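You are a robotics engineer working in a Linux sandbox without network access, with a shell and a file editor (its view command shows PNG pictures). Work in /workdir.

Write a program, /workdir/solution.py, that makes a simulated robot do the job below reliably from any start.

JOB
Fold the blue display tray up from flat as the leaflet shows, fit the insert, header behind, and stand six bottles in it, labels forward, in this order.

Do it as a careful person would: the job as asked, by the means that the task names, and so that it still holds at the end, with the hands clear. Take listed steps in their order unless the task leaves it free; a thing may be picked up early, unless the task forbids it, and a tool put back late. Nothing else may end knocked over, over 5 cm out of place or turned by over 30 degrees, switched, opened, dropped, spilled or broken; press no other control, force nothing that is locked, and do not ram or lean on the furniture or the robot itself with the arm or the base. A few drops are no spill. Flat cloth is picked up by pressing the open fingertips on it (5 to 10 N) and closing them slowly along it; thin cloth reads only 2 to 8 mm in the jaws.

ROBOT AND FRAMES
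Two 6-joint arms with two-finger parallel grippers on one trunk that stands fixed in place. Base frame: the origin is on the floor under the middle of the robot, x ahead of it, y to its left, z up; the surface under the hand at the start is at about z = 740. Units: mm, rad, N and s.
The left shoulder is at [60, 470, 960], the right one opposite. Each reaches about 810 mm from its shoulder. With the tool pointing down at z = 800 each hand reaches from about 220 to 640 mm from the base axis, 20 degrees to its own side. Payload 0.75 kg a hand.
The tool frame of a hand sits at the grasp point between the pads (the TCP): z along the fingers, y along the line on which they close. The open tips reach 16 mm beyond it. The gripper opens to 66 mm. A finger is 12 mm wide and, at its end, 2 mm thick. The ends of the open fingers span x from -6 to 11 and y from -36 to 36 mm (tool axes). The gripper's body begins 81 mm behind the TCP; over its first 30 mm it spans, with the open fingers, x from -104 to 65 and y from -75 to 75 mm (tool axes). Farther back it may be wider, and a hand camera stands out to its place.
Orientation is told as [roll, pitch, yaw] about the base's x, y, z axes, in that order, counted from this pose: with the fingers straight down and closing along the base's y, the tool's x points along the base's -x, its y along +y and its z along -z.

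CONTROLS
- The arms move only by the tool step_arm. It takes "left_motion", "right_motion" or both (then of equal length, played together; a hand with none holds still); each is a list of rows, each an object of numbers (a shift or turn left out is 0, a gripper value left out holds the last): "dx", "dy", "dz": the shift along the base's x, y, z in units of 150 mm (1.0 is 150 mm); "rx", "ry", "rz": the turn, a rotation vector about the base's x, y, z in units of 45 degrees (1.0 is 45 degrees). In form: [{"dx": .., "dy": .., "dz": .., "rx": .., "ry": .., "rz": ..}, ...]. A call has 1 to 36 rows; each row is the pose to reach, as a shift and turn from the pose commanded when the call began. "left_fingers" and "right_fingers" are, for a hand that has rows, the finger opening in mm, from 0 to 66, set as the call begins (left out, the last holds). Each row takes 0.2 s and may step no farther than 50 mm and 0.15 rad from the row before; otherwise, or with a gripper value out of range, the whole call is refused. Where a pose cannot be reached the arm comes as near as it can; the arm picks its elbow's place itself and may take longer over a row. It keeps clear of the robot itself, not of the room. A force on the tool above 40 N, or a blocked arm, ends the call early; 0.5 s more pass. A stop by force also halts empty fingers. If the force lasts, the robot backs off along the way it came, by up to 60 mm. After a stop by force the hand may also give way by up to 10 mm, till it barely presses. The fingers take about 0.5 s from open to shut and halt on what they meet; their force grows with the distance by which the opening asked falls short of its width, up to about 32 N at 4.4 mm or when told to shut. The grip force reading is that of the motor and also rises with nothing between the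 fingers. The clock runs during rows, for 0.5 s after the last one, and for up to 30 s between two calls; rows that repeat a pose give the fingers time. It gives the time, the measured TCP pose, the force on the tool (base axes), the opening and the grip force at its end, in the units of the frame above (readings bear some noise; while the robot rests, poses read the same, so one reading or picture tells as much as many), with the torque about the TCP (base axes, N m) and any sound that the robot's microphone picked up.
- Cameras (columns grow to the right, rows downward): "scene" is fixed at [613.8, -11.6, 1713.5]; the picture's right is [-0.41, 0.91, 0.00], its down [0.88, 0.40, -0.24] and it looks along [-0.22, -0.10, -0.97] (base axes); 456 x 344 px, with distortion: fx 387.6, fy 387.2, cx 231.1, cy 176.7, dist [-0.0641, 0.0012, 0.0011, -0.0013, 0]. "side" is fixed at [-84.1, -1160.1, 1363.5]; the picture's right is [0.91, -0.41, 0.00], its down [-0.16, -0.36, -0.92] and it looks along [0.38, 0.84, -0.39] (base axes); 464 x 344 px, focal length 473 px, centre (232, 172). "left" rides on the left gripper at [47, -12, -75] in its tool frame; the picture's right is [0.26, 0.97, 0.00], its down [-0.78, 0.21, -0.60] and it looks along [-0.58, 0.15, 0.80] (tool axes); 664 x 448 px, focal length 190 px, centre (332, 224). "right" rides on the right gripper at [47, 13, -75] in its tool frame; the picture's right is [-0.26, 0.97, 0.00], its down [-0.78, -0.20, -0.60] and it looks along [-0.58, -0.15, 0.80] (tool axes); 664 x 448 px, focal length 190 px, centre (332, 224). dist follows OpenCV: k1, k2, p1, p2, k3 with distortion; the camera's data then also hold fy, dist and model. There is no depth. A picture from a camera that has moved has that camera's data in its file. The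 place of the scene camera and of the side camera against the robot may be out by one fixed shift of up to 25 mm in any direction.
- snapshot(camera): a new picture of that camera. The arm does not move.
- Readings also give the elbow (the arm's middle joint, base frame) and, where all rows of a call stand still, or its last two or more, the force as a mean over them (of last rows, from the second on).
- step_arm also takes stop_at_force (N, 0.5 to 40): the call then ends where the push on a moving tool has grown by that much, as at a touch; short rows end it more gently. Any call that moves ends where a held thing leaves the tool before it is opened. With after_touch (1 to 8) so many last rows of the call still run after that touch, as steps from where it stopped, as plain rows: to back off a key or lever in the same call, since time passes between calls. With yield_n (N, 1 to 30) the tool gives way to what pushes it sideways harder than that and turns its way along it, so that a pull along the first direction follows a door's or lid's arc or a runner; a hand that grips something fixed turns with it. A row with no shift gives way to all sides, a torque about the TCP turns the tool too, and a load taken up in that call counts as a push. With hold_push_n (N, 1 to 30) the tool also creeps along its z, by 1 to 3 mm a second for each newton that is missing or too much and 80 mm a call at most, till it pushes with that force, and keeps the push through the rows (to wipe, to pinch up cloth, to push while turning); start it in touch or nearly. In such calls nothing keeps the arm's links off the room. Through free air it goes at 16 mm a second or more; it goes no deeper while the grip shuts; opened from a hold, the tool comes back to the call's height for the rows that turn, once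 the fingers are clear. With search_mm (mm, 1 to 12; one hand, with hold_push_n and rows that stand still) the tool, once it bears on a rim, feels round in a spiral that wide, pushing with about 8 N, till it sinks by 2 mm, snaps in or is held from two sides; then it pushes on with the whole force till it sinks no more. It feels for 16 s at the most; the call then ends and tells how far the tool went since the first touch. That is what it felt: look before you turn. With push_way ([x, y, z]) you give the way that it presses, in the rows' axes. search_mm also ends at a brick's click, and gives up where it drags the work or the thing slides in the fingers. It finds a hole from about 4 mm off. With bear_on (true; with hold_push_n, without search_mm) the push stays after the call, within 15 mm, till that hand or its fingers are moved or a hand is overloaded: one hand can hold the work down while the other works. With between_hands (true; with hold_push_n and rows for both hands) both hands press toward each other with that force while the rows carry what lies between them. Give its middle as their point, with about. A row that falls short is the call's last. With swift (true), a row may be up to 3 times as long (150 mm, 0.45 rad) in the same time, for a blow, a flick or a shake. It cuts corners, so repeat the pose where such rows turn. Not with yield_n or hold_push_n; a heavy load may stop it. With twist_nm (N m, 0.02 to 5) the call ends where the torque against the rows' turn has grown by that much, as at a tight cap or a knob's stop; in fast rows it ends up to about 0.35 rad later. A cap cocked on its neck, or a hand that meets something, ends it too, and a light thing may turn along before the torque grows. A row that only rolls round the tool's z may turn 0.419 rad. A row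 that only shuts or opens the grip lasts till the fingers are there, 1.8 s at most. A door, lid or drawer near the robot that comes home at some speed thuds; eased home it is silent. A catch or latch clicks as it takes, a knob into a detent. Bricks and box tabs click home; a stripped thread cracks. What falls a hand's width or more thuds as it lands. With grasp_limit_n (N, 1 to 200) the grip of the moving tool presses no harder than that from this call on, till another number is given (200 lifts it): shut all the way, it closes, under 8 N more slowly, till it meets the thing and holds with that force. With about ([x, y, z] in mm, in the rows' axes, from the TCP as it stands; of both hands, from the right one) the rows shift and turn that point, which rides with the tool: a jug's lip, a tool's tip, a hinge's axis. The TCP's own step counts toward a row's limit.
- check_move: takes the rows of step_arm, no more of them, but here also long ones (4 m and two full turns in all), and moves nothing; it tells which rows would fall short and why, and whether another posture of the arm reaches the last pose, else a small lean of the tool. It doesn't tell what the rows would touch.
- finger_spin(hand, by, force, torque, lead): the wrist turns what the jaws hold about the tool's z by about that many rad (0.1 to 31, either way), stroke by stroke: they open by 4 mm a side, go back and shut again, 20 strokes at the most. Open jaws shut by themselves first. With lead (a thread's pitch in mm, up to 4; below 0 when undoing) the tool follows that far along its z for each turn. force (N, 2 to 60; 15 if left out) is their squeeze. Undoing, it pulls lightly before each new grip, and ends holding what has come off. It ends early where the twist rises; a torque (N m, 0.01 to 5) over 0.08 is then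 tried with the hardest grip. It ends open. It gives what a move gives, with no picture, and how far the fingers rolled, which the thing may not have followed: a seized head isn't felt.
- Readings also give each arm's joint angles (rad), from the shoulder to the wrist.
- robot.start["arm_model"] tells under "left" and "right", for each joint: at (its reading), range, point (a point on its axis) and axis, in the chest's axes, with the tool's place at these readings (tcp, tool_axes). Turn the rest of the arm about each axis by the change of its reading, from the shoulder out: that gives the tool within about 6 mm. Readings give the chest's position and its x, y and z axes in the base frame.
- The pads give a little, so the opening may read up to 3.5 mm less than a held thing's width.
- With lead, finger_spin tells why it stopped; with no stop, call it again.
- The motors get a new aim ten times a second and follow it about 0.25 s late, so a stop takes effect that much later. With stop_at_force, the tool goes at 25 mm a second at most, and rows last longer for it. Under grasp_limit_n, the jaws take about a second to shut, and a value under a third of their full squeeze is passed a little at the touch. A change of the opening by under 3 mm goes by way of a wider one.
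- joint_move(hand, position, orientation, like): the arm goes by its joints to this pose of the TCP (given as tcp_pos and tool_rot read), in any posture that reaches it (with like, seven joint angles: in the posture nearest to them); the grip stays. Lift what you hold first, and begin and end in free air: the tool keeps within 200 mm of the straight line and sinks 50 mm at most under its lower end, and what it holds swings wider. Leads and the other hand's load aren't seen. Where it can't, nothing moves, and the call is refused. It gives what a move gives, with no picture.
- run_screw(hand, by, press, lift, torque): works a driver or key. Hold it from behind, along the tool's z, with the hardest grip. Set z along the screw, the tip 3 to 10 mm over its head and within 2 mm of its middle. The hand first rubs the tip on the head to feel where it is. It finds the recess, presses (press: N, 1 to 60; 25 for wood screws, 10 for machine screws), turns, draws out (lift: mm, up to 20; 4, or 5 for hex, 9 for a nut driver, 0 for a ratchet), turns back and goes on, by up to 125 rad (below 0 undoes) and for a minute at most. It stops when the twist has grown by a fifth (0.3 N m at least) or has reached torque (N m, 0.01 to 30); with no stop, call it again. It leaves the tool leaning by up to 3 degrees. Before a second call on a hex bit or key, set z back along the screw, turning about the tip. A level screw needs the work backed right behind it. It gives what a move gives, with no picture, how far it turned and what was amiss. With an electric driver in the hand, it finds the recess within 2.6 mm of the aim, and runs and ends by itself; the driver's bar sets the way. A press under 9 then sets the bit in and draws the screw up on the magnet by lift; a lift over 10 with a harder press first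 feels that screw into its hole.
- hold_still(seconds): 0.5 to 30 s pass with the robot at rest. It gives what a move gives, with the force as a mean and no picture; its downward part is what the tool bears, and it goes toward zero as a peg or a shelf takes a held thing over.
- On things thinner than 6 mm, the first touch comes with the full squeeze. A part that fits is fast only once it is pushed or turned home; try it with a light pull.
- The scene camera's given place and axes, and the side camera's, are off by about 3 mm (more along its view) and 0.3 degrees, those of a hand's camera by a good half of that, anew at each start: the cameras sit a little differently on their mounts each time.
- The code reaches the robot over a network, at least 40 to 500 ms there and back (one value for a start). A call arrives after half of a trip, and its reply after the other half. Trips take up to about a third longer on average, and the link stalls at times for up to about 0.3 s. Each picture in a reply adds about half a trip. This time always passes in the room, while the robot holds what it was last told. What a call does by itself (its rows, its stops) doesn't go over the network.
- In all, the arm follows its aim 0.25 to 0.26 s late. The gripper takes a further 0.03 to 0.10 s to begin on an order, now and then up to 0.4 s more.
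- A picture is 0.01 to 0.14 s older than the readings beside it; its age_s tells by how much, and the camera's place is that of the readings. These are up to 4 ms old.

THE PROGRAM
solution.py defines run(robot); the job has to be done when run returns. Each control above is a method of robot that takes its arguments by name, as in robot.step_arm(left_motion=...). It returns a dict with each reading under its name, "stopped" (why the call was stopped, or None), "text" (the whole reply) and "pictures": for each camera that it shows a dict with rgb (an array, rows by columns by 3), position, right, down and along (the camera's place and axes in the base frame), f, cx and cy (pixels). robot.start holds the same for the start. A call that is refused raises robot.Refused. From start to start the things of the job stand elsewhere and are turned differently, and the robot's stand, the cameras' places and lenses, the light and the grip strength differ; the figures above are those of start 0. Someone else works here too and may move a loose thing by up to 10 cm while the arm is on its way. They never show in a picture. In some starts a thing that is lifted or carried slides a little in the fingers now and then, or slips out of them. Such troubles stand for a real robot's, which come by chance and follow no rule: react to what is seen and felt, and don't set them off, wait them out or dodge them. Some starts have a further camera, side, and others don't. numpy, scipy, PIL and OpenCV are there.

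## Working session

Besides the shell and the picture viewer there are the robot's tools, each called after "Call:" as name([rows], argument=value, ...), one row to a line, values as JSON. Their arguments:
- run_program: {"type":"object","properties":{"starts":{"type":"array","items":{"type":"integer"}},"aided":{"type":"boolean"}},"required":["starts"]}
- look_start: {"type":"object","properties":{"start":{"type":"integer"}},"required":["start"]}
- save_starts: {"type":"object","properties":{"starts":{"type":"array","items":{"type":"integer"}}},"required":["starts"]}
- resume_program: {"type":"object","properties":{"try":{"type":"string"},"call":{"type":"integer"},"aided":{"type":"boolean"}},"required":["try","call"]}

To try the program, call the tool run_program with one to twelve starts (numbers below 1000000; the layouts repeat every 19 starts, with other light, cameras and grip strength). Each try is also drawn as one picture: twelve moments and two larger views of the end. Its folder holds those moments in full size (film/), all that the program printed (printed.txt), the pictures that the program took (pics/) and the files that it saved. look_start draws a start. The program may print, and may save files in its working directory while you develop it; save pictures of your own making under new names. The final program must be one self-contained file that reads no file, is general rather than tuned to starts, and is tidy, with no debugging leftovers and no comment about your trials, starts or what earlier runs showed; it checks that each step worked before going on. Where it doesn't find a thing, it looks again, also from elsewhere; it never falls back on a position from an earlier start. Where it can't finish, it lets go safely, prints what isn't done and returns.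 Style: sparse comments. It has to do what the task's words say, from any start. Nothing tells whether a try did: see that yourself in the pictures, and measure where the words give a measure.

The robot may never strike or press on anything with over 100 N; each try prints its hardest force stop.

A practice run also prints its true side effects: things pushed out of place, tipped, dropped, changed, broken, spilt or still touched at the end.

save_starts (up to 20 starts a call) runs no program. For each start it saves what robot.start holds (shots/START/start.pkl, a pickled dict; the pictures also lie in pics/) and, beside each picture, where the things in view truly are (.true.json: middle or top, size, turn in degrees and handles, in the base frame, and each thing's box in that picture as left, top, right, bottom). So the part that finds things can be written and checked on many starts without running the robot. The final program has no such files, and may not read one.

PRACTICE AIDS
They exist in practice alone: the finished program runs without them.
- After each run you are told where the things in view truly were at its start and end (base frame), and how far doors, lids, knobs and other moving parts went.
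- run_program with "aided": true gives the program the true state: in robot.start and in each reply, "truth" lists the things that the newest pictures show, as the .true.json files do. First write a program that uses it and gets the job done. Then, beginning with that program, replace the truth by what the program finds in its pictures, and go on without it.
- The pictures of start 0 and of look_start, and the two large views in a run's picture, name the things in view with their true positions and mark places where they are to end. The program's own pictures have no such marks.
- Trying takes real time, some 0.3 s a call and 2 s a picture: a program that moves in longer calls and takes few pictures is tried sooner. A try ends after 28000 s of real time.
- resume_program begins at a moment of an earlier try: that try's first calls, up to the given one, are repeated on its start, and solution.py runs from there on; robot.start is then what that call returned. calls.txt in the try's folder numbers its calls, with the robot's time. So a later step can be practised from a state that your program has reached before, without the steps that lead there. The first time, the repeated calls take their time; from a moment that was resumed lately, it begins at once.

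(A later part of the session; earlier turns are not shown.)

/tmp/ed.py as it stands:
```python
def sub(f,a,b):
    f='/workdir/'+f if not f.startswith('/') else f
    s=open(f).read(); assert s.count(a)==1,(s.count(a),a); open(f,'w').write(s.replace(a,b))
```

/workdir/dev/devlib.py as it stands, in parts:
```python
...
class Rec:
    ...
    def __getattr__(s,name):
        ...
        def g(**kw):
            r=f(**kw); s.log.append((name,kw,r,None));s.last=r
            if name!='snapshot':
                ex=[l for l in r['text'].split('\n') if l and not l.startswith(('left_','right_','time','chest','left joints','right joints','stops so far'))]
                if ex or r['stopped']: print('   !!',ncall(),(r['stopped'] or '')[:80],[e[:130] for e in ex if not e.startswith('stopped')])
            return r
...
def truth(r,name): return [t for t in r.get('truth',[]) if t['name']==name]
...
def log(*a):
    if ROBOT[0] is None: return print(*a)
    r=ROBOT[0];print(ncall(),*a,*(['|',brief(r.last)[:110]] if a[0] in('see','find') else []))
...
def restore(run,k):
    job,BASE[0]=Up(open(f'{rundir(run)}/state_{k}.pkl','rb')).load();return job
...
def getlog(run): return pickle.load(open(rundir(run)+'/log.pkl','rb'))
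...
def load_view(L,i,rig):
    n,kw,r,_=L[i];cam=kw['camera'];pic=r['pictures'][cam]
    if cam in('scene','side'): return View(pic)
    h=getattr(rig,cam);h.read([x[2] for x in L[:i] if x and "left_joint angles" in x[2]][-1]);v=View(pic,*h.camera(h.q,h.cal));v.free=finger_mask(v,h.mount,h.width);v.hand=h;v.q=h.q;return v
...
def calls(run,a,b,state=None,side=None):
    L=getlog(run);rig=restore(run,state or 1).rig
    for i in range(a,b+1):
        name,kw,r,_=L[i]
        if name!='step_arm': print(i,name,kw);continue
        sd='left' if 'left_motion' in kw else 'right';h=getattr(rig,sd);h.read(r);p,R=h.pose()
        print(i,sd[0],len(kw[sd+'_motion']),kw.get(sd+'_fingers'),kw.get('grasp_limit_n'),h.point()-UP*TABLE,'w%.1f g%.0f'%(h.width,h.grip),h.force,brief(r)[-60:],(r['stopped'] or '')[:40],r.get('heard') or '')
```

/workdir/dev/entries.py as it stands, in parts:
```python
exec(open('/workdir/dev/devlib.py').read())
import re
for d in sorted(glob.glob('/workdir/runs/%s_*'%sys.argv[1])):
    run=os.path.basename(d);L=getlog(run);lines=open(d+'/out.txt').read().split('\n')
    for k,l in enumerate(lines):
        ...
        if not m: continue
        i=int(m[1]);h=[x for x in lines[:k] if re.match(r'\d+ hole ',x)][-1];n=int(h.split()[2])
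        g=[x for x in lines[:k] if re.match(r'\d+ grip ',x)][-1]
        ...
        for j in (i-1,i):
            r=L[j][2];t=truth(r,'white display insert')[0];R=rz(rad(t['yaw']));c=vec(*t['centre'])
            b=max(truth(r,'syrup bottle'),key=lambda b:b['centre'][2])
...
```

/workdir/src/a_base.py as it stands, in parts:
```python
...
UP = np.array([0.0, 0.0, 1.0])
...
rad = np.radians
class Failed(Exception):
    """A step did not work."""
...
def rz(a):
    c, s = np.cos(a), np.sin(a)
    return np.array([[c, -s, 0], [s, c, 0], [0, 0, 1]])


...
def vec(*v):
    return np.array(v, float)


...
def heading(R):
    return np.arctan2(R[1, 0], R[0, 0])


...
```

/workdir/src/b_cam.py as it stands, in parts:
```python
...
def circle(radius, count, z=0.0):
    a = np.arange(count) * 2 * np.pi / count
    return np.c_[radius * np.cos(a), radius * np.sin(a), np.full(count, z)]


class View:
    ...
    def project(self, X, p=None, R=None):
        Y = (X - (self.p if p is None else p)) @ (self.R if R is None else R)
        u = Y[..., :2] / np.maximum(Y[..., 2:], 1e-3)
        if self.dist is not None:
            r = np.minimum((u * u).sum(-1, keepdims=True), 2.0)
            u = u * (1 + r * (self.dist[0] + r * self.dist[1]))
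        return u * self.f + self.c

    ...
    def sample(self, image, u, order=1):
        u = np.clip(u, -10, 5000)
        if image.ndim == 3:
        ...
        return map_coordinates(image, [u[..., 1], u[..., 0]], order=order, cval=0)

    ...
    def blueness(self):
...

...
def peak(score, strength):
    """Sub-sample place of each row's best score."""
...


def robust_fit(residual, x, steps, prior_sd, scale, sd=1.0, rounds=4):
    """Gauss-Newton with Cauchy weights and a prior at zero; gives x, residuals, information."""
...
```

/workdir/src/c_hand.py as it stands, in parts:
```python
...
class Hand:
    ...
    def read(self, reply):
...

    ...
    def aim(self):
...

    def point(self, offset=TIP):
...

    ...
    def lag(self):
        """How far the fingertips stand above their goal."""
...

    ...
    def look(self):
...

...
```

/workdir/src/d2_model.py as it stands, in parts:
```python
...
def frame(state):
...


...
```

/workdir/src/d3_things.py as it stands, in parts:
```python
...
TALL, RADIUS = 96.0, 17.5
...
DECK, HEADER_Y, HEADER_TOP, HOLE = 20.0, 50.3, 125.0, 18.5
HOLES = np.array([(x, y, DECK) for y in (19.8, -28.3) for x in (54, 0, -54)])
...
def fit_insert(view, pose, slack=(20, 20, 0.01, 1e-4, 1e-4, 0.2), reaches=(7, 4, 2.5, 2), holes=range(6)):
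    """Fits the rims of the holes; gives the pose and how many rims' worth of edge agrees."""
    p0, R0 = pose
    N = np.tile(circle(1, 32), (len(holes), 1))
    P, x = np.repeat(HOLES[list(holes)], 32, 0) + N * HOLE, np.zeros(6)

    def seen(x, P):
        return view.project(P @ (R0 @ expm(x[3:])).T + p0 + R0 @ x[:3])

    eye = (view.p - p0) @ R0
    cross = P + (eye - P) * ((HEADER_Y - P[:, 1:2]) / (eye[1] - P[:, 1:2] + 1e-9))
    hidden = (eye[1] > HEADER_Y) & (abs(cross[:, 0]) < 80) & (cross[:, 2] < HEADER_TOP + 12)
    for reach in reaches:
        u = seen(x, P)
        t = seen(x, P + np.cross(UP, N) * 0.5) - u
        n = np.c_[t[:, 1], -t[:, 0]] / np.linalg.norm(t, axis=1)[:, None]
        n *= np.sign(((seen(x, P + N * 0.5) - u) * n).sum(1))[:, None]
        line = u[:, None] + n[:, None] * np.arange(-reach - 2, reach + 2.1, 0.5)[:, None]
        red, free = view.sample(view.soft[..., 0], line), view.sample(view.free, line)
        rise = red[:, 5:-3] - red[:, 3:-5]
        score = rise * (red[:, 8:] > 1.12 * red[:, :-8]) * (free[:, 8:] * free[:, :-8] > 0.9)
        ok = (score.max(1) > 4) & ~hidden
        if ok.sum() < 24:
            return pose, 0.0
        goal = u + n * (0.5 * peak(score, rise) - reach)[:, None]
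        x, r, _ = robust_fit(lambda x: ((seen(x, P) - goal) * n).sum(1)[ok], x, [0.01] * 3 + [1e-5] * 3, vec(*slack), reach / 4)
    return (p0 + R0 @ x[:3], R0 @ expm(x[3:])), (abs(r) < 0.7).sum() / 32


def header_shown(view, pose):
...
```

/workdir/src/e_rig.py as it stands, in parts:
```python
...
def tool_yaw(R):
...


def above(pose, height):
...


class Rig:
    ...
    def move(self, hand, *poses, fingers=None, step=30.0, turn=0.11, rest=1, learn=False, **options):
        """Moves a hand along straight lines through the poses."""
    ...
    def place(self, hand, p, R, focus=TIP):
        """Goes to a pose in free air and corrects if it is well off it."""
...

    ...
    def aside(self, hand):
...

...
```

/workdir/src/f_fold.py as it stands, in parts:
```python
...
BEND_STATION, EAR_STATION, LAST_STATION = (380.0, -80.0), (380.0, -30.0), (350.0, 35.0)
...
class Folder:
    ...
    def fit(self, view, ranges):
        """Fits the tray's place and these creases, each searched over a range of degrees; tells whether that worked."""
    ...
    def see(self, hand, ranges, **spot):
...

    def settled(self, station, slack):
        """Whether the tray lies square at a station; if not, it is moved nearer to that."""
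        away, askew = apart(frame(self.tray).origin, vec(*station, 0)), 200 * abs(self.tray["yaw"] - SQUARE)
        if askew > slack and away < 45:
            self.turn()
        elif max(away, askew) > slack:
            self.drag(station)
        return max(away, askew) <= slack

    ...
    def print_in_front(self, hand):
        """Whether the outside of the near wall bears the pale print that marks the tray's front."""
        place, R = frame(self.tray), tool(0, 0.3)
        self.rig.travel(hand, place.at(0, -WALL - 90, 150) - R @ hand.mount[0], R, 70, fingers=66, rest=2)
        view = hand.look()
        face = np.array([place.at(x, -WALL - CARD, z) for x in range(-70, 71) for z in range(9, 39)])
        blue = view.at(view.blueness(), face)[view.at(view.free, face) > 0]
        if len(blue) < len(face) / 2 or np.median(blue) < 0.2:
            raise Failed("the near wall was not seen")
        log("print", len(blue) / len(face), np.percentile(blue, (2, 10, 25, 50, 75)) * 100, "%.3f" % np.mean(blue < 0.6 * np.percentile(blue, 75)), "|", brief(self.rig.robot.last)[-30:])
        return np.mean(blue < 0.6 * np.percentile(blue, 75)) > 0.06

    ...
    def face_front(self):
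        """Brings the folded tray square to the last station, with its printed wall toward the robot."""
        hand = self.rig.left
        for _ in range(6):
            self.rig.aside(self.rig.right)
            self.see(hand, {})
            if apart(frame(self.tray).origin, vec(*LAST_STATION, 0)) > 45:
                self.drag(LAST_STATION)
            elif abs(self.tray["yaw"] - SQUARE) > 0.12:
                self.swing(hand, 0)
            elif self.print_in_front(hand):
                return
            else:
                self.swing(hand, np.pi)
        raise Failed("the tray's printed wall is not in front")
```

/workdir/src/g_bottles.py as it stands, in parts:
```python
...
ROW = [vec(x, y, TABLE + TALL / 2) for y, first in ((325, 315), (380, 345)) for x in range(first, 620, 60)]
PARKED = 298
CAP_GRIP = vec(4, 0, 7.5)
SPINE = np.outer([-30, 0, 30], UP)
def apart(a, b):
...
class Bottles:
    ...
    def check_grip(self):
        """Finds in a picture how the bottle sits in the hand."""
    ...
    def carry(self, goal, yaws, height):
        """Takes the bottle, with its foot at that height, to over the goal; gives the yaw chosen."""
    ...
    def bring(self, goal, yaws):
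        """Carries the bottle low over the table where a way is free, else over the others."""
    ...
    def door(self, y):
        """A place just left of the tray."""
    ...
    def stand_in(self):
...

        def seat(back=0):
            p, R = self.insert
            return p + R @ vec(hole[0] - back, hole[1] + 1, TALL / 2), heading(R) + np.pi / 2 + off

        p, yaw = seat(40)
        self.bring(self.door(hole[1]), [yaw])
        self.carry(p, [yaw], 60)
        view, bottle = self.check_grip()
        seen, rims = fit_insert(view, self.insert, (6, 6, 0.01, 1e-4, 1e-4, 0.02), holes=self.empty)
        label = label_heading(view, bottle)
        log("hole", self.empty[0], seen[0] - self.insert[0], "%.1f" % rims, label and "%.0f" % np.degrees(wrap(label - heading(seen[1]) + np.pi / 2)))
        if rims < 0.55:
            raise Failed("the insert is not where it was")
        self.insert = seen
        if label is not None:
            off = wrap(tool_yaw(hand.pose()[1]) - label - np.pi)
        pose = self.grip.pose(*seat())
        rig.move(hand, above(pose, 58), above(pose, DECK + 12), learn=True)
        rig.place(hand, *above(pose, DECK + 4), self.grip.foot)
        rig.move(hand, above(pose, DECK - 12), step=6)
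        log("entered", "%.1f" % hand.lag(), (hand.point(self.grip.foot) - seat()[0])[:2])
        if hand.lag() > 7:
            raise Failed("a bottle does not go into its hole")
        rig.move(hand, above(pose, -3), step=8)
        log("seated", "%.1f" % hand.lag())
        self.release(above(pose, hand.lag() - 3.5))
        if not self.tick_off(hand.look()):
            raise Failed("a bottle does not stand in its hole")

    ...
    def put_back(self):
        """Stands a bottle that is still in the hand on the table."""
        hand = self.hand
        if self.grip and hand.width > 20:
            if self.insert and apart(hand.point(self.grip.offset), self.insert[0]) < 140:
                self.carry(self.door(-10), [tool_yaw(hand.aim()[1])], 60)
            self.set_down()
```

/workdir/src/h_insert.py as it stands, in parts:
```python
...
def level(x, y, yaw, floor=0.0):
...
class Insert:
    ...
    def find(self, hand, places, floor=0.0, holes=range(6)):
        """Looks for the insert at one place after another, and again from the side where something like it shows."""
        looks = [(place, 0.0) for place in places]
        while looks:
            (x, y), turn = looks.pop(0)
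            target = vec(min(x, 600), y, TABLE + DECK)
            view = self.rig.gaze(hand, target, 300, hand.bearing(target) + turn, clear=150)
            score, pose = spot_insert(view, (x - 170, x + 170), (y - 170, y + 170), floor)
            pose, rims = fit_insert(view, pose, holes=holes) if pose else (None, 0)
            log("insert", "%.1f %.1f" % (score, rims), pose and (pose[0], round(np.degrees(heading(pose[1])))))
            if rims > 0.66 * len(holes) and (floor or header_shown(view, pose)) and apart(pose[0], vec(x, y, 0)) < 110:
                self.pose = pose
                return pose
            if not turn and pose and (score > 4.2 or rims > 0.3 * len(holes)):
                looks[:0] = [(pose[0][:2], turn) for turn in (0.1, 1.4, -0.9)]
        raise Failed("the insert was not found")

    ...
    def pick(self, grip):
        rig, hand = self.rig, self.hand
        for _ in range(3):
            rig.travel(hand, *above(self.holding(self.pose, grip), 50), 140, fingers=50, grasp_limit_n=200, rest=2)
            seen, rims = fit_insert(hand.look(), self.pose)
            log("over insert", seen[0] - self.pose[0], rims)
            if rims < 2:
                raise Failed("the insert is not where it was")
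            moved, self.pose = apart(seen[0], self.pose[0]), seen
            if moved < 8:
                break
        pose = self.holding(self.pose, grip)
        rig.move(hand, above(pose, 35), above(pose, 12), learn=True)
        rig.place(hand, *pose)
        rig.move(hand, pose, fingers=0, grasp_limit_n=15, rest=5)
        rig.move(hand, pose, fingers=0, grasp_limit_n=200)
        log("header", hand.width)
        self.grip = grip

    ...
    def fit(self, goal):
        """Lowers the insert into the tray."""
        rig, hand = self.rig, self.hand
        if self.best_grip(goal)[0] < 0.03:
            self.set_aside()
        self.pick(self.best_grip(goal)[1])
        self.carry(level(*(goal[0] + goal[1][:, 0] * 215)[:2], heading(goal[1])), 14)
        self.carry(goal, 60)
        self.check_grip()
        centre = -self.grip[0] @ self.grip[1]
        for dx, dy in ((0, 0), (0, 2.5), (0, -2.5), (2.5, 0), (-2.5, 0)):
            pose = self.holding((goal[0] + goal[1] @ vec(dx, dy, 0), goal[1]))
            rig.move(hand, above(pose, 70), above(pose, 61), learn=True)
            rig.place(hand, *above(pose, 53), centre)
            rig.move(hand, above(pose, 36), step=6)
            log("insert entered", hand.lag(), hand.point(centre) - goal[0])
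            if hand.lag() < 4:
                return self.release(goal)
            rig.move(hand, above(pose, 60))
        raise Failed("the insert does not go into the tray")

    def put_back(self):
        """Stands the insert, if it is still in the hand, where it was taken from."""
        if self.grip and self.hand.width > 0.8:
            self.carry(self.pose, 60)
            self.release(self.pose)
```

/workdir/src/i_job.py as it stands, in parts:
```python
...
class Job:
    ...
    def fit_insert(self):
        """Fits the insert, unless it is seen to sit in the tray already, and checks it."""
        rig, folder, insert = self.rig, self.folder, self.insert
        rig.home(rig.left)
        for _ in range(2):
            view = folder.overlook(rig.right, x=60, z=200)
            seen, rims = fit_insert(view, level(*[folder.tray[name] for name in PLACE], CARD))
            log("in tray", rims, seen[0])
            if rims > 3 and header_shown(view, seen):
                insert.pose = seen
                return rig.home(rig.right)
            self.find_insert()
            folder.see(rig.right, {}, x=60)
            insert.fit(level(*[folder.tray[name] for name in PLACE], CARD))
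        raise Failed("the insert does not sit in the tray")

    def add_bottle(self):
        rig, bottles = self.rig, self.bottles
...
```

```bash
cd /workdir && cat > /tmp/t.py <<'EOF'
exec(open('/workdir/dev/devlib.py').read())
import re
def fit_seated(view, pose, slack=(20,20,0.2), reaches=(7,4,2.5,2), holes=range(6), sig='blue'):
    p0,R0=pose
    N=np.tile(circle(1,32),(2*len(holes),1))
    C=np.repeat(np.vstack([HOLES[list(holes)],HOLES[list(holes)]-UP*DECK]),32,0)
    P=C+N*HOLE;eye=(view.p-p0)@R0
    other=P+(eye-P)*((DECK-2*P[:,2:])/(eye[2]-P[:,2:]))
    shown=np.linalg.norm((other-C)[:,:2],axis=1)<HOLE
    x=np.zeros(4)
    def seen(x,P): return view.project(P@(R0@rz(x[2])).T+p0+R0@vec(x[0],x[1],0))
    im=-view.blueness()
    for reach in reaches:
        u=seen(x,P);t=seen(x,P+np.cross(UP,N)*.5)-u
        n=np.c_[t[:,1],-t[:,0]]/np.linalg.norm(t,axis=1)[:,None]
        n*=np.sign(((seen(x,P+N*.5)-u)*n).sum(1))[:,None]
        line=u[:,None]+n[:,None]*np.arange(-reach-2,reach+2.1,.5)[:,None]
        red,free=view.sample(im,line),view.sample(view.free,line)
        rise=red[:,5:-3]-red[:,3:-5]
        score=rise*(red[:,:-8]<-0.2)*(red[:,8:]>red[:,:-8]+0.1)*(free[:,8:]*free[:,:-8]>.9)
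        ok=(score.max(1)>0.02)&shown
        if ok.sum()<16: return pose,0,0,0
        goal=u+n*(.5*peak(score,rise*100)-reach)[:,None]
        x,r,_=robust_fit(lambda x:((seen(x,P)-goal)*n).sum(1)[ok]+x[3],x,[.01,.01,1e-5,.01],vec(*slack,0.5),reach/4)
    return (p0+R0@vec(x[0],x[1],0),R0@rz(x[2])),(abs(r)<.7).sum()/32,x[3],shown.sum()/32
for d in sorted(glob.glob('/workdir/runs/061_*')):
    run=os.path.basename(d);L=getlog(run);lines=open(d+'/out.txt').read().split('\n')
    job=restore(run,11);pose=job.insert.pose
    i=[k for k in range(BASE[0],len(L)) if L[k][0]=='snapshot'][0]
    v=load_view(L,i,job.rig);a=fit_insert(v,pose);b=fit_seated(v,pose)
    print(run,'find old %.1f new %.1f bias %.2f of %.1f'%(a[1],*b[1:]),b[0][0]-a[0][0]);pose=b[0]
    for l in lines:
        if not re.match(r'\d+ hole ',l): continue
        i,n=int(l.split()[0]),int(l.split()[2]);order=[0,3,1,4,2,5];empty=order[order.index(n):]
        v=load_view(L,i,job.rig);a=fit_insert(v,pose,(6,6,.01,1e-4,1e-4,.02),holes=empty);b=fit_seated(v,pose,(6,6,.02),holes=empty)
        H=lambda q:q[0]+q[1]@HOLES[n]
        t=truth(L[i][2],'white display insert')[0]
        print('   ',n,'old %.1f new %.1f bias %.2f of %.1f'%(a[1],*b[1:]),'new-old',(H(b[0])-H(a[0]))[:2],'new-true',(H(b[0])-H((vec(*t['centre']),rz(rad(t['yaw'])))))[:2]);pose=b[0]
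EOF
python3 /tmp/t.py
```

```text
061_start210 find old 5.0 new 4.6 bias -1.03 of 5.7 [ 0.1 -0.4  0. ]
    0 old 4.3 new 3.8 bias -0.91 of 5.5 new-old [0.2 0.2] new-true [ 5.7 -0.4]
    0 old 4.3 new 3.5 bias -0.92 of 5.5 new-old [0.2 0.2] new-true [ 5.7 -0.9]
    3 old 3.2 new 2.6 bias -0.85 of 4.2 new-old [0.1 0.2] new-true [ 5.8 -0.8]
    1 old 2.8 new 2.4 bias -0.95 of 3.8 new-old [0.2 0.1] new-true [ 5.5 -1.3]
    4 old 1.7 new 1.4 bias -0.90 of 2.6 new-old [0.1 0.1] new-true [ 5.6 -1.8]
    2 old 1.5 new 1.5 bias -0.88 of 1.9 new-old [ 0.2 -0.1] new-true [ 5.9 -1.6]
    5 old 0.9 new 0.9 bias -0.81 of 0.9 new-old [0.1 0. ] new-true [ 5.9 -2. ]
061_start211 find old 3.2 new 4.0 bias -1.23 of 5.6 [-0.1 -0.3  0. ]
    0 old 3.6 new 3.4 bias -1.22 of 5.5 new-old [0.2 0.3] new-true [-4.8  0.7]
    3 old 2.6 new 2.4 bias -1.07 of 4.2 new-old [0.  0.4] new-true [-4.2  0.4]
    1 old 2.3 new 2.3 bias -1.26 of 3.7 new-old [0.2 0.1] new-true [-4.9  0.4]
    4 old 1.6 new 1.2 bias -1.06 of 2.6 new-old [ 0.  -0.1] new-true [-4.6  0. ]
    2 old 1.1 new 1.6 bias -1.19 of 1.9 new-old [ 0.4 -0.3] new-true [-5.8  1.4]
    5 old 0.8 new 0.8 bias -1.05 of 0.9 new-old [-0.1 -0.2] new-true [-4.9 -0.1]
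061_start214 find old 5.4 new 4.2 bias -0.83 of 5.8 [ 0.  -0.4 -0. ]
    0 old 5.0 new 3.6 bias -0.82 of 5.4 new-old [0.2 0.2] new-true [-6.3  6.4]
    0 old 4.9 new 3.7 bias -0.79 of 5.4 new-old [0.1 0.2] new-true [-6.4  6.2]
    3 old 3.5 new 2.7 bias -0.72 of 4.2 new-old [0.1 0.2] new-true [-6.2  5.6]
    1 old 3.3 new 2.8 bias -0.91 of 3.8 new-old [0.3 0.1] new-true [-6.4  6.3]
    4 old 1.6 new 1.3 bias -0.69 of 2.6 new-old [0.2 0.1] new-true [-6.2  5. ]
    2 old 1.7 new 1.5 bias -0.80 of 1.9 new-old [ 0.2 -0.1] new-true [-7.1  5.5]
    5 old 1.0 new 0.9 bias -0.69 of 0.9 new-old [ 0.1 -0.1] new-true [-7.4  4.7]
061_start218 find old 5.5 new 4.7 bias -0.92 of 5.6 [ 0.1 -0.3  0. ]
    0 old 4.3 new 3.4 bias -0.77 of 5.4 new-old [0.2 0.1] new-true [7.7 0.4]
    3 old 3.1 new 2.5 bias -0.74 of 4.2 new-old [0.1 0.2] new-true [7.3 0.8]
    1 old 3.1 new 2.6 bias -0.90 of 3.7 new-old [ 0.2 -0. ] new-true [7.4 0.4]
    4 old 1.7 new 1.5 bias -0.73 of 2.6 new-old [0.1 0.1] new-true [7.2 0.7]
    2 old 1.6 new 1.6 bias -0.82 of 1.9 new-old [ 0.3 -0.2] new-true [ 7.2 -0.1]
    5 old 1.0 new 0.9 bias -0.73 of 0.9 new-old [ 0.1 -0.2] new-true [7.4 0.6]
061_start220 find old 4.5 new 4.6 bias -1.00 of 5.7 [ 0.1 -0.3  0. ]
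    0 old 4.3 new 3.8 bias -0.91 of 5.4 new-old [0.2 0.2] new-true [ 2.2 -6. ]
    3 old 3.0 new 2.4 bias -0.76 of 4.2 new-old [0.1 0.1] new-true [ 2.5 -5.7]
    1 old 2.9 new 2.4 bias -0.93 of 3.7 new-old [ 0.3 -0. ] new-true [ 2.9 -6.5]
    4 old 1.7 new 1.3 bias -0.77 of 2.7 new-old [ 0.1 -0.1] new-true [ 3.4 -6.2]
    2 old 1.6 new 1.6 bias -0.82 of 1.8 new-old [ 0.1 -0.3] new-true [ 4.  -6.9]
    5 old 0.9 new 0.9 bias -0.77 of 0.9 new-old [ 0.1 -0.1] new-true [ 4.3 -6.2]
061_start226 find old 5.9 new 3.6 bias -0.65 of 4.0 [ 0.3 -0.2 -0. ]
```

```bash
cd /workdir && python3 - <<'EOF'
exec(open('/tmp/ed.py').read())
# print test
sub('src/f_fold.py','''        if len(blue) < len(face) / 2 or np.median(blue) < 0.2:''','''        if len(blue) < len(face) / 2 or np.percentile(blue, 75) < 0.22:''')
sub('src/f_fold.py','''np.percentile(blue, 75)) > 0.06''','''np.percentile(blue, 75)) > 0.15''')
# aliases
sub('src/d3_things.py','''(abs(r) < 0.7).sum() / 32

''','''(abs(r) < 0.9).sum() / 32


def refit_insert(view, pose, **options):
    """The best of the fits from this pose and from those one hole aside."""
    shifts = np.array([(0, 0, 0), (54, 0, 0), (-54, 0, 0), (0, 48, 0), (0, -48, 0)])
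    return max((fit_insert(view, (pose[0] + pose[1] @ d, pose[1]), **options) for d in shifts), key=lambda fit: fit[1])

''')
sub('src/h_insert.py','''pose, rims = fit_insert(view, pose, holes=holes) if pose''','''pose, rims = refit_insert(view, pose, holes=holes) if pose''')
sub('src/h_insert.py','''if rims > 0.66 * len(holes) and''','''if rims > 0.5 * len(holes) and''')
sub('src/h_insert.py','''seen, rims = fit_insert(hand.look(), self.pose)''','''seen, rims = refit_insert(hand.look(), self.pose)''')
sub('src/h_insert.py','''        self.carry(level(*(goal[0] + goal[1][:, 0] * 215)[:2], heading(goal[1])), 14)
        self.carry(goal, 60)
        self.check_grip()
''','''        self.carry(level(*(goal[0] + goal[1][:, 0] * 215)[:2], heading(goal[1])), 14)
        self.check_grip()
        self.carry(goal, OVER_RIM)
        self.check_grip()
''')
sub('src/h_insert.py','''            self.carry(self.pose, 60)''','''            self.carry(self.pose, OVER_RIM + 10)''')
sub('src/g_bottles.py','''PARKED = 298''','''PARKED, OVER_RIM = 298, 74''')
sub('src/g_bottles.py','''        def seat(back=0):
            p, R = self.insert
            return p + R @ vec(hole[0] - back, hole[1] + 1, TALL / 2), heading(R) + np.pi / 2 + off

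        p, yaw = seat(40)
        self.bring(self.door(hole[1]), [yaw])
        self.carry(p, [yaw], 60)
        view, bottle = self.check_grip()
        seen, rims = fit_insert(view, self.insert, (6, 6, 0.01, 1e-4, 1e-4, 0.02), holes=self.empty)
''','''        def seat(dx, dy):
            p, R = self.insert
            return p + R @ vec(hole[0] + dx, hole[1] + dy + 1, TALL / 2), heading(R) + np.pi / 2 + off

        p, yaw = seat(-40, 0)
        self.bring(self.door(hole[1]), [yaw])
        self.carry(p, [yaw], OVER_RIM)
        view, bottle = self.check_grip()
        seen, rims = refit_insert(view, self.insert, slack=(6, 6, 0.01, 1e-4, 1e-4, 0.02), holes=self.empty)
''')
sub('src/g_bottles.py','''        if rims < 0.55:''','''        if rims < 0.3 + 0.25 * len(self.empty) or apart(seen[0], self.insert[0]) > 20:''')
sub('src/g_bottles.py','''        pose = self.grip.pose(*seat())
        rig.move(hand, above(pose, 58), above(pose, DECK + 12), learn=True)
        rig.place(hand, *above(pose, DECK + 4), self.grip.foot)
        rig.move(hand, above(pose, DECK - 12), step=6)
        log("entered", "%.1f" % hand.lag(), (hand.point(self.grip.foot) - seat()[0])[:2])
        if hand.lag() > 7:
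            raise Failed("a bottle does not go into its hole")
''','''        rig.move(hand, above(self.grip.pose(*seat(0, 0)), OVER_RIM - 8), rest=0)
        for shift in NEARBY:
            pose = self.grip.pose(*seat(*shift))
            rig.move(hand, above(pose, DECK + 12), learn=True)
            rig.place(hand, *above(pose, DECK + 4), self.grip.foot)
            rig.move(hand, above(pose, DECK - 12), step=6)
            log("entered", "%.1f" % hand.lag(), (hand.point(self.grip.foot) - seat(0, 0)[0])[:2])
            if hand.lag() < 5.5:
                break
        else:
            raise Failed("a bottle does not go into its hole")
''')
sub('src/g_bottles.py','''[tool_yaw(hand.aim()[1])], 60)''','''[tool_yaw(hand.aim()[1])], OVER_RIM)''')
sub('src/g_bottles.py','''CAP_GRIP =''','''NEARBY = (0, 0), (-2.5, 0), (0, 2.5), (0, -2.5), (2.5, 0)
CAP_GRIP =''')
sub('src/h_insert.py','''for dx, dy in ((0, 0), (0, 2.5), (0, -2.5), (2.5, 0), (-2.5, 0)):''','''for dx, dy in NEARBY:''')
EOF
cat > /tmp/t.py <<'EOF'
exec(open('/workdir/dev/devlib.py').read())
import re
for d in sorted(glob.glob('/workdir/runs/061_*')):
    run=os.path.basename(d);L=getlog(run);lines=open(d+'/out.txt').read().split('\n')
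    job=restore(run,11);pose=job.insert.pose
    i=[k for k in range(BASE[0],len(L)) if L[k][0]=='snapshot'][0]
    def al(v,pose,**o): return np.array([fit_insert(v,(pose[0]+pose[1]@d,pose[1]),**o)[1] for d in np.array([(0,0,0),(54,0,0),(-54,0,0),(0,48,0),(0,-48,0)])])
    v=load_view(L,i,job.rig);t=time.time();print(run,al(v,pose),time.time()-t);pose=fit_insert(v,pose)[0]
    for l in lines:
        if re.match(r'\d+ over insert',l):
            i=int(l.split()[0]);v=load_view(L,i,job.rig);t=truth(L[i][2],'white display insert')[0];print('    over',al(v,level(*t['centre'][:2],rad(t['yaw']))))
        if not re.match(r'\d+ hole ',l) or run[-3:] not in('211','218'): continue
        i,n=int(l.split()[0]),int(l.split()[2]);order=[0,3,1,4,2,5];empty=order[order.index(n):]
        v=load_view(L,i,job.rig);print('   ',len(empty),al(v,pose,slack=(6,6,.01,1e-4,1e-4,.02),holes=empty))
EOF
python3 /tmp/t.py
```

```text
061_start210 [5.9 3.7 3.8 3.8 2.8] 0.04704475402832031
    over [3.9 2.4 2.8 2.5 0. ]
061_start211 [4.  2.8 2.5 2.3 1.8] 0.040143728256225586
    over [4.6 2.8 3.3 3.  0. ]
    6 [4.4 3.  3.5 2.5 2.2]
    5 [3.3 1.8 2.5 1.5 1.8]
    4 [2.9 1.9 1.4 1.8 1.4]
    3 [1.7 1.7 0.  0.6 0.8]
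    2 [1.4 0.6 0.  0.9 0. ]
    1 [0.9 0.  0.  0.  0. ]
061_start214 [5.9 3.9 3.9 3.4 3. ] 0.04244852066040039
    over [4.9 3.2 3.6 2.8 0. ]
    over [4.3 2.5 3.3 2.8 0. ]
061_start218 [6.  3.8 4.  3.6 3. ] 0.03587985038757324
    over [5.4 3.6 3.8 2.8 0. ]
    over [4.8 3.  3.2 2.9 0. ]
    over [3.8 2.4 2.4 2.8 0. ]
    over [3.9 2.2 3.  2.6 0. ]
    6 [5.1 3.2 3.6 2.6 2.5]
    5 [3.3 1.8 2.5 1.4 1.7]
    4 [3.3 2.2 1.6 1.9 1.7]
    3 [1.8 1.6 0.8 0.5 1. ]
    2 [1.7 0.  0.  1.  0. ]
    1 [1. 0. 0. 0. 0.]
061_start220 [5.5 3.7 3.5 3.3 2.6] 0.04836726188659668
    over [5.1 3.1 4.  2.7 2.7]
    over [4.6 2.9 3.5 2.6 0. ]
    over [4.3 2.5 3.3 2.6 0. ]
061_start226 [5.9 4.3 4.  3.3 3.2] 0.03862500190734863
    over [5.5 3.7 3.9 3.  0. ]
    over [4.8 2.9 3.5 3.  0. ]
    over [4.9 3.1 3.8 2.8 0. ]
```

```bash
cd /workdir && python3 - <<'EOF'
exec(open('/tmp/ed.py').read())
sub('src/d3_things.py','''    """The best of the fits from this pose and from those one hole aside."""
    shifts = np.array([(0, 0, 0), (54, 0, 0), (-54, 0, 0), (0, 48, 0), (0, -48, 0)])
    return max((fit_insert(view, (pose[0] + pose[1] @ d, pose[1]), **options) for d in shifts), key=lambda fit: fit[1])
''','''    """The fit from this pose, unless one from a hole aside is clearly better."""
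    shifts = np.array([(0, 0, 0), (54, 0, 0), (-54, 0, 0), (0, 48, 0), (0, -48, 0)])
    fits = [fit_insert(view, (pose[0] + pose[1] @ d, pose[1]), **options) for d in shifts]
    return max(fits, key=lambda fit: fit[1] + 0.55 * (fit is fits[0]))
''')
sub('src/i_job.py','''            folder.see(rig.right, {}, x=60)
            insert.fit(''','''            folder.see(rig.right, {}, x=60)
            if folder.away(LAST_STATION) > 60:
                folder.face_front()
                raise Failed("the tray had moved")
            insert.fit(''')
sub('src/f_fold.py','''    def settled(self, station, slack):''','''    def away(self, station):
        return apart(frame(self.tray).origin, vec(*station, 0))

    def settled(self, station, slack):''')
sub('src/f_fold.py','''away, askew = apart(frame(self.tray).origin, vec(*station, 0)), 200''','''away, askew = self.away(station), 200''')
sub('src/f_fold.py','''if apart(frame(self.tray).origin, vec(*LAST_STATION, 0)) > 45:''','''if self.away(LAST_STATION) > 45:''')
EOF
cat > /tmp/t.py <<'EOF'
exec(open('/workdir/dev/devlib.py').read())
calls('061_start210',150,158,3)
print()
calls('061_start214',345,358,5)
print()
calls('061_start218',375,400,8)
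EOF
python3 /tmp/t.py | cut -c1-190; sed -n '/## step 8 /,/## step 9 /p' runs/061_start218/out.txt | cut -c1-250 | sed 's/lbe=8.*lt=90.0//'
```

```text
150 r 19 66.0 200 [ 371.1 -143.9  172.7] w65.8 g0 [-3.  -2.6 -0.2]  @356,-80,741 -94 t0  
151 snapshot {'camera': 'right'}
152 l 4 None None [325.6 300.9 172.4] w0.1 g23 [-3.3  0.9 -1.1]  @356,-80,741 -94 t0  
153 r 10 0.0 200 [362.2 -76.8  72.2] w0.1 g24 [ 0.3 -0.1  1.6]  @356,-80,741 -94 t0  
154 r 4 None None [365.9 -75.1  12.4] w0.1 g24 [-0.5  1.3  2.4]  @356,-80,741 -94 t0  
155 r 1 None None [365.1 -76.1   3.7] w0.1 g24 [ 0.7 -1.2  6.5]  @356,-80,741 -94 t0  
156 r 1 None None [365.3 -76.1   3.6] w0.1 g24 [-0.1 -0.5 18.2]  @356,-79,741 -94 t0  
157 r 2 None None [368.6 -76.    3.8] w0.1 g0 [ 1.7  2.  -0.2]  @357,-79,741 -94 t0 stopped in row 2 (right hand): the force 
158 r 3 14.1 200 [369.2 -74.6  11.9] w13.9 g0 [-0.8  0.1 -2.6]  @357,-79,741 -94 t0  

345 r 1 None None [ 336.3 -159.     3.3] w66.0 g0 [ 2.2  2.6 19.7] fw=87 @416,-101,741 89 t0  
346 l 7 66.0 200 [329.5  -0.6  65.2] w65.9 g0 [-2.7  3.9  0.7]  @416,-101,741 89 t0  
347 l 3 None None [338.3 -21.1  16.5] w65.9 g0 [-2.6  3.9  1.1]  @416,-101,741 89 t0  
348 l 2 None None [336.9 -23.2   5.2] w65.9 g0 [-1.8  4.2  1.5]  @416,-101,741 89 t0  
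349 l 1 None None [336.9 -24.6   4.3] w65.8 g0 [-0.9  3.9  3.6]  @416,-101,741 89 t0  
350 l 1 None None [336.7 -24.8   4.1] w66.0 g0 [ 1.  -0.6  8.7]  @416,-101,741 89 t0  
351 l 5 55.55 9 [333.3 -25.1   3.6] w57.0 g2 [-5.1  5.5  9.2]  @416,-101,741 89 t0  
352 l 2 52.55 None [333.  -25.5   3.2] w53.8 g4 [-3.7  5.4 21.9]  @416,-101,741 89 t0  
353 l 2 None None [333.8 -25.5   5. ] w53.4 g4 [-6.4  8.8 20.8] bw=5 @416,-101,741 89 t0  
354 r 5 52.55 10 [ 337.7 -159.5    3. ] w62.1 g9 [-3.4 -2.6 19.1] bw=5 @416,-102,741 89 t0  
355 l 1 None None [333.7 -24.7   6.3] w53.4 g2 [-3.2  0.2 -1.5] bw=5 @416,-102,741 89 t0  
356 l 4 66.0 200 [340.3 -20.5  56.8] w65.7 g0 [ 2.1 -3.3 -1.4] bw=5 @416,-102,741 89 t0  
357 r 11 46.0 None [ 339.2 -160.    19.7] w46.6 g0 [-2.6  0.3  9.2] bw=21 @419,-101,741 89 t0 stopped in row 11 (right hand): the held 
358 l 3 66.0 200 [343.7 -23.9  70.4] w65.7 g0 [-1.  -0.6 -1.9] bw=21 @419,-101,741 89 t0  

375 r 2 None None [ 345.  -168.6    5.1] w0.2 g22 [-2.5 -1.1  1.5] bw=88 rbe=90 riw=92 rwt=89 row=89 @337,34,741 89 t0  
376 l 2 None None [287.7  77.4  38.3] w0.9 g28 [ 1.9 -2.1 -2.2] bw=88 rbe=90 riw=92 rwt=89 row=89 @339,33,756 90 t3  
377 r 3 None None [ 345.3 -148.3    5.9] w0.2 g22 [-1.7 -2.4  2.5] bw=88 rbe=90 riw=92 rwt=89 row=89 @340,34,756 90 t3  
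378 r 1 None None [ 347.5 -145.9   16.8] w0.2 g21 [ 1.  -1.4 -3.1] 88 rbe=90 lwt=2 riw=92 rwt=89 row=89 low=5 @341,35,756 90 t3  
379 l 1 None None [288.   86.9  25.1] w0.9 g28 [-3.4  7.4 14.3] bw=89 rbe=90 riw=92 rwt=89 row=89 @340,44,741 90 t0  
380 r 5 None None [ 343.6 -120.    51.2] w0.2 g21 [-0.4 -0.3 -2.9] bw=89 rbe=90 riw=92 rwt=89 row=89 @340,43,741 90 t0  
381 r 2 50.0 None [ 343.6 -115.7   50.1] w49.8 g0 [-2.4 -2.8  1. ] bw=89 rbe=90 riw=92 rwt=89 row=89 @340,43,741 90 t0  
382 r 7 None None [346.2 -73.3  61.5] w49.8 g0 [-2.1 -2.6  1.6] bw=89 rbe=90 lfe=85 lbe=84 riw=92 rwt=89 @340,43,741 90 t0  
383 r 5 None None [346.  -41.8  44.4] w49.8 g0 [-1.5 -2.3  1.2] lbe=84 lfe=85 bw=89 rbe=90 riw=92 rwt=89 @340,43,741 90 t0  
384 r 5 42.0 None [345.  -39.9  37.3] w41.8 g0 [-2.8 -3.   1. ] lbe=84 lfe=85 bw=89 rbe=90 riw=92 rwt=89 @340,43,741 90 t0  
385 r 6 36.0 None [344.7 -40.9  29.2] w36.0 g0 [-1.7 -2.6  0.7] lbe=84 lfe=85 bw=89 rbe=90 riw=92 rwt=89 @340,42,741 90 t0  
386 r 4 26.0 None [346.3 -44.8  19.1] w25.7 g0 [-3.  -5.1  1.6] lfe=85 lbe=84 bw=89 rbe=90 riw=92 rwt=89 @340,42,741 90 t0  
387 r 2 20.0 None [346.3 -46.7   8.2] w19.4 g0 [0.2 1.1 1.4] lbe=84 lfe=85 bw=89 rbe=90 riw=92 rwt=89 @340,42,741 90 t0  
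388 r 5 0.0 200 [345.2 -52.    6.2] w0.9 g28 [3.  6.1 0.2] lbe=84 lfe=84 bw=89 rbe=90 riw=92 rwt=89 @340,42,741 90 t0  
389 r 5 0.0 8 [345.1 -52.2   6.3] w0.9 g28 [ 2.9  5.9 -0.6] lbe=84 lfe=84 bw=89 rbe=90 riw=92 rwt=89 @340,42,741 90 t0  
390 r 3 None None [345.2 -53.    5.8] w0.9 g28 [1.8 3.3 9.1] lbe=83 lfe=84 bw=90 rbe=90 riw=92 rwt=88 @340,41,741 90 t0  
391 r 3 None None [345.3 -53.3   4.6] w1.5 g9 [ 2.5  2.9 16.8] lbe=83 lfe=83 bw=91 rbe=90 riw=92 rwt=88 @340,41,741 90 t0  
392 r 2 14.0 200 [343.5 -54.1   4.5] w14.3 g0 [-0.2 -0.3  0.9] lbe=83 lfe=83 bw=90 rbe=90 riw=92 rwt=88 @340,41,741 90 t0  
393 r 4 24.0 None [345.9 -53.1  60.9] w23.9 g0 [ 0.   0.3 -1.8]  rbe=90 lfe=83 lbe=83 riw=91 rwt=88 row=89 @340,41,741 90 t0  
394 l 1 None None [289.2  84.2  27.7] w0.7 g28 [-0.4 -0.3 -2.1]  rbe=90 lfe=83 lbe=83 riw=91 rwt=88 row=89 @341,41,744 90 t1  
395 l 1 24.0 200 [288.4  84.2  28.1] w23.8 g0 [-0.1  0.1 -2.6]  rbe=90 lbe=83 lfe=83 rwt=88 riw=91 row=89 @341,41,741 90 t0  
396 l 5 None None [287.8  76.5 141.9] w23.8 g0 [-0.3 -0.2 -2.6] lfe=83 lbe=83 bw=89 fw=86 rwt=88 @341,41,741 90 t0  
397 l 21 None None [323.1 301.  178.1] w23.8 g0 [-0.8 -1.  -1.8] lfe=83 lbe=83 bw=89 fw=86 rwt=88 @341,41,741 90 t0  
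398 r 19 66.0 200 [344.3 -95.6 124. ] w65.8 g0 [ 3.2  4.  -0.8] lbe=83 lfe=83 bw=89 fw=86 rwt=88 @341,41,741 90 t0  
399 snapshot {'camera': 'right'}
400 r 3 66.0 200 [344.1 -95.8 125.8] w65.8 g0 [ 2.4  3.5 -2.3] lbe=83 lfe=83 bw=89 fw=86 rwt=88 @341,41,741 90 t0  
## step 8 call 361 cpu 30
364 see 378.8 -85.1 -89.9 b=87.6 f=88.2  rbe=83.1 rfe=82.3 0.0024 | rwt=89 row=89 riw=92 rfe=90 rbe=90 fw=86 bw=88 @370,-85,741 90 t0
368 hold 0.9
372 see 346.0 34.0 -90.8 b=88.0 f=88.0  rbe=84.5 rfe=83.0 0.0025 | bw=88 rbe=90 riw=92 rwt=89 row=89 rfe=90 lfe=85 lbe=84 @337,34,741 89 t0
388 squeezed [86.5  5.6] 0.9
390 stroked [87.5  5.1] [1.8 3.3 9.1] lbe=83 lfe=84 bw=90 rbe=90 riw=92 rwt=88 @340,41,741 90 t0
391 stroked [88.1  3.9] [ 2.5  2.9 16.8] lbe=83 lfe=83 bw=91 rbe=90 riw=92 rwt=88 @340,41,741 90 t0
399 see 350.8 40.8 -90.3 b=88.0 f=88.0  rbe=84.5 rfe=83.0 ri=7.9 ro=-6.0 rt=4.2 0.0034 | lbe=83 lfe=83 bw=89 fw=86 rwt=88 @341,41,741 90 t0
the right end: the right end sprang open
   FAIL at 399 [('<lambda>', 2116), ('end', 2047), ('lock_end', 1422)]
406 see 351.0 41.3 -89.2 b=88.0 f=88.3  rbe=84.5 rfe=83.0 ri=71.9 ro=33.5 rt=70.5 0.0040 | rwt=88 row=89 riw=91 rfe=90 rbe=90 fw=86 bw=89 lfe=83 @341,41,741 90 t0
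410 hold 1.3
414 see 351.0 35.9 -89.7 b=87.8 f=88.0  rbe=83.8 rfe=81.0 ro=-1.9 rt=7.1 0.0036 | bw=89 rbe=90 riw=91 rwt=88 row=89 rfe=90 lfe=83 lbe=83 @342,36,742 90 t1
430 squeezed [86.2 11. ] 5.2
   !! 432  ['heard: click, click']
432 stroked [87.4  8.2] [ 1.7  3.5 10.7] low=90 liw=92 lwt=88 lfe=90 lbe=90 bw=88 rbe=90 riw=91 @343,
433 stroked [87.7  4.1] [ 1.8  3.9 13.5] low=90 liw=92 lwt=88 lfe=90 lbe=90 bw=88 rbe=90 riw=91 @343,
441 see 353.6 39.2 -89.6 b=87.8 f=88.0  rbe=83.8 rfe=81.0 ri=90.0 ro=90.0 rt=90.0 0.0026 | lwt=88 low=89 liw=92 lbe=90 lfe=90 bw=88 fw=86 rwt=88 @344,39,741 90 t0
## step 9 call 441 cpu 36
```

```bash
cd /workdir; ls; ls src; wc -l src/*.py solution.py; cat build; cat sol
```

```text
brief
build
dev
dry
geo.py
o
pics
runs
sheet
shots
sol
solution.py
src
start0
summ.py
a_base.py
b_cam.py
c_hand.py
d2_model.py
d3_things.py
d_tray.py
e_rig.py
f_fold.py
g_bottles.py
h_insert.py
i_job.py
   134 src/a_base.py
   160 src/b_cam.py
   169 src/c_hand.py
   171 src/d2_model.py
   177 src/d3_things.py
    74 src/d_tray.py
    84 src/e_rig.py
   521 src/f_fold.py
   344 src/g_bottles.py
   126 src/h_insert.py
   187 src/i_job.py
  2090 solution.py
  4237 total
#!/usr/bin/env python3
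import glob,re,subprocess
s=''.join(open(f).read() for f in sorted(glob.glob('/workdir/src/*.py')))
s=''.join(l for l in s.splitlines(True) if not re.match(r'\s*log\(',l))
assert not re.search(r'\b(tell|brief|log)\(',s)
compile(s,'solution.py','exec')
open('/workdir/solution.py','w').write(s)
print(len(s.splitlines()),'lines')
#!/bin/bash
printf "exec(open('/workdir/dev/devlib.py').read())\ndef run(robot): dev_run(robot,lambda r:play(r,$1))\n" > /workdir/solution.py
```

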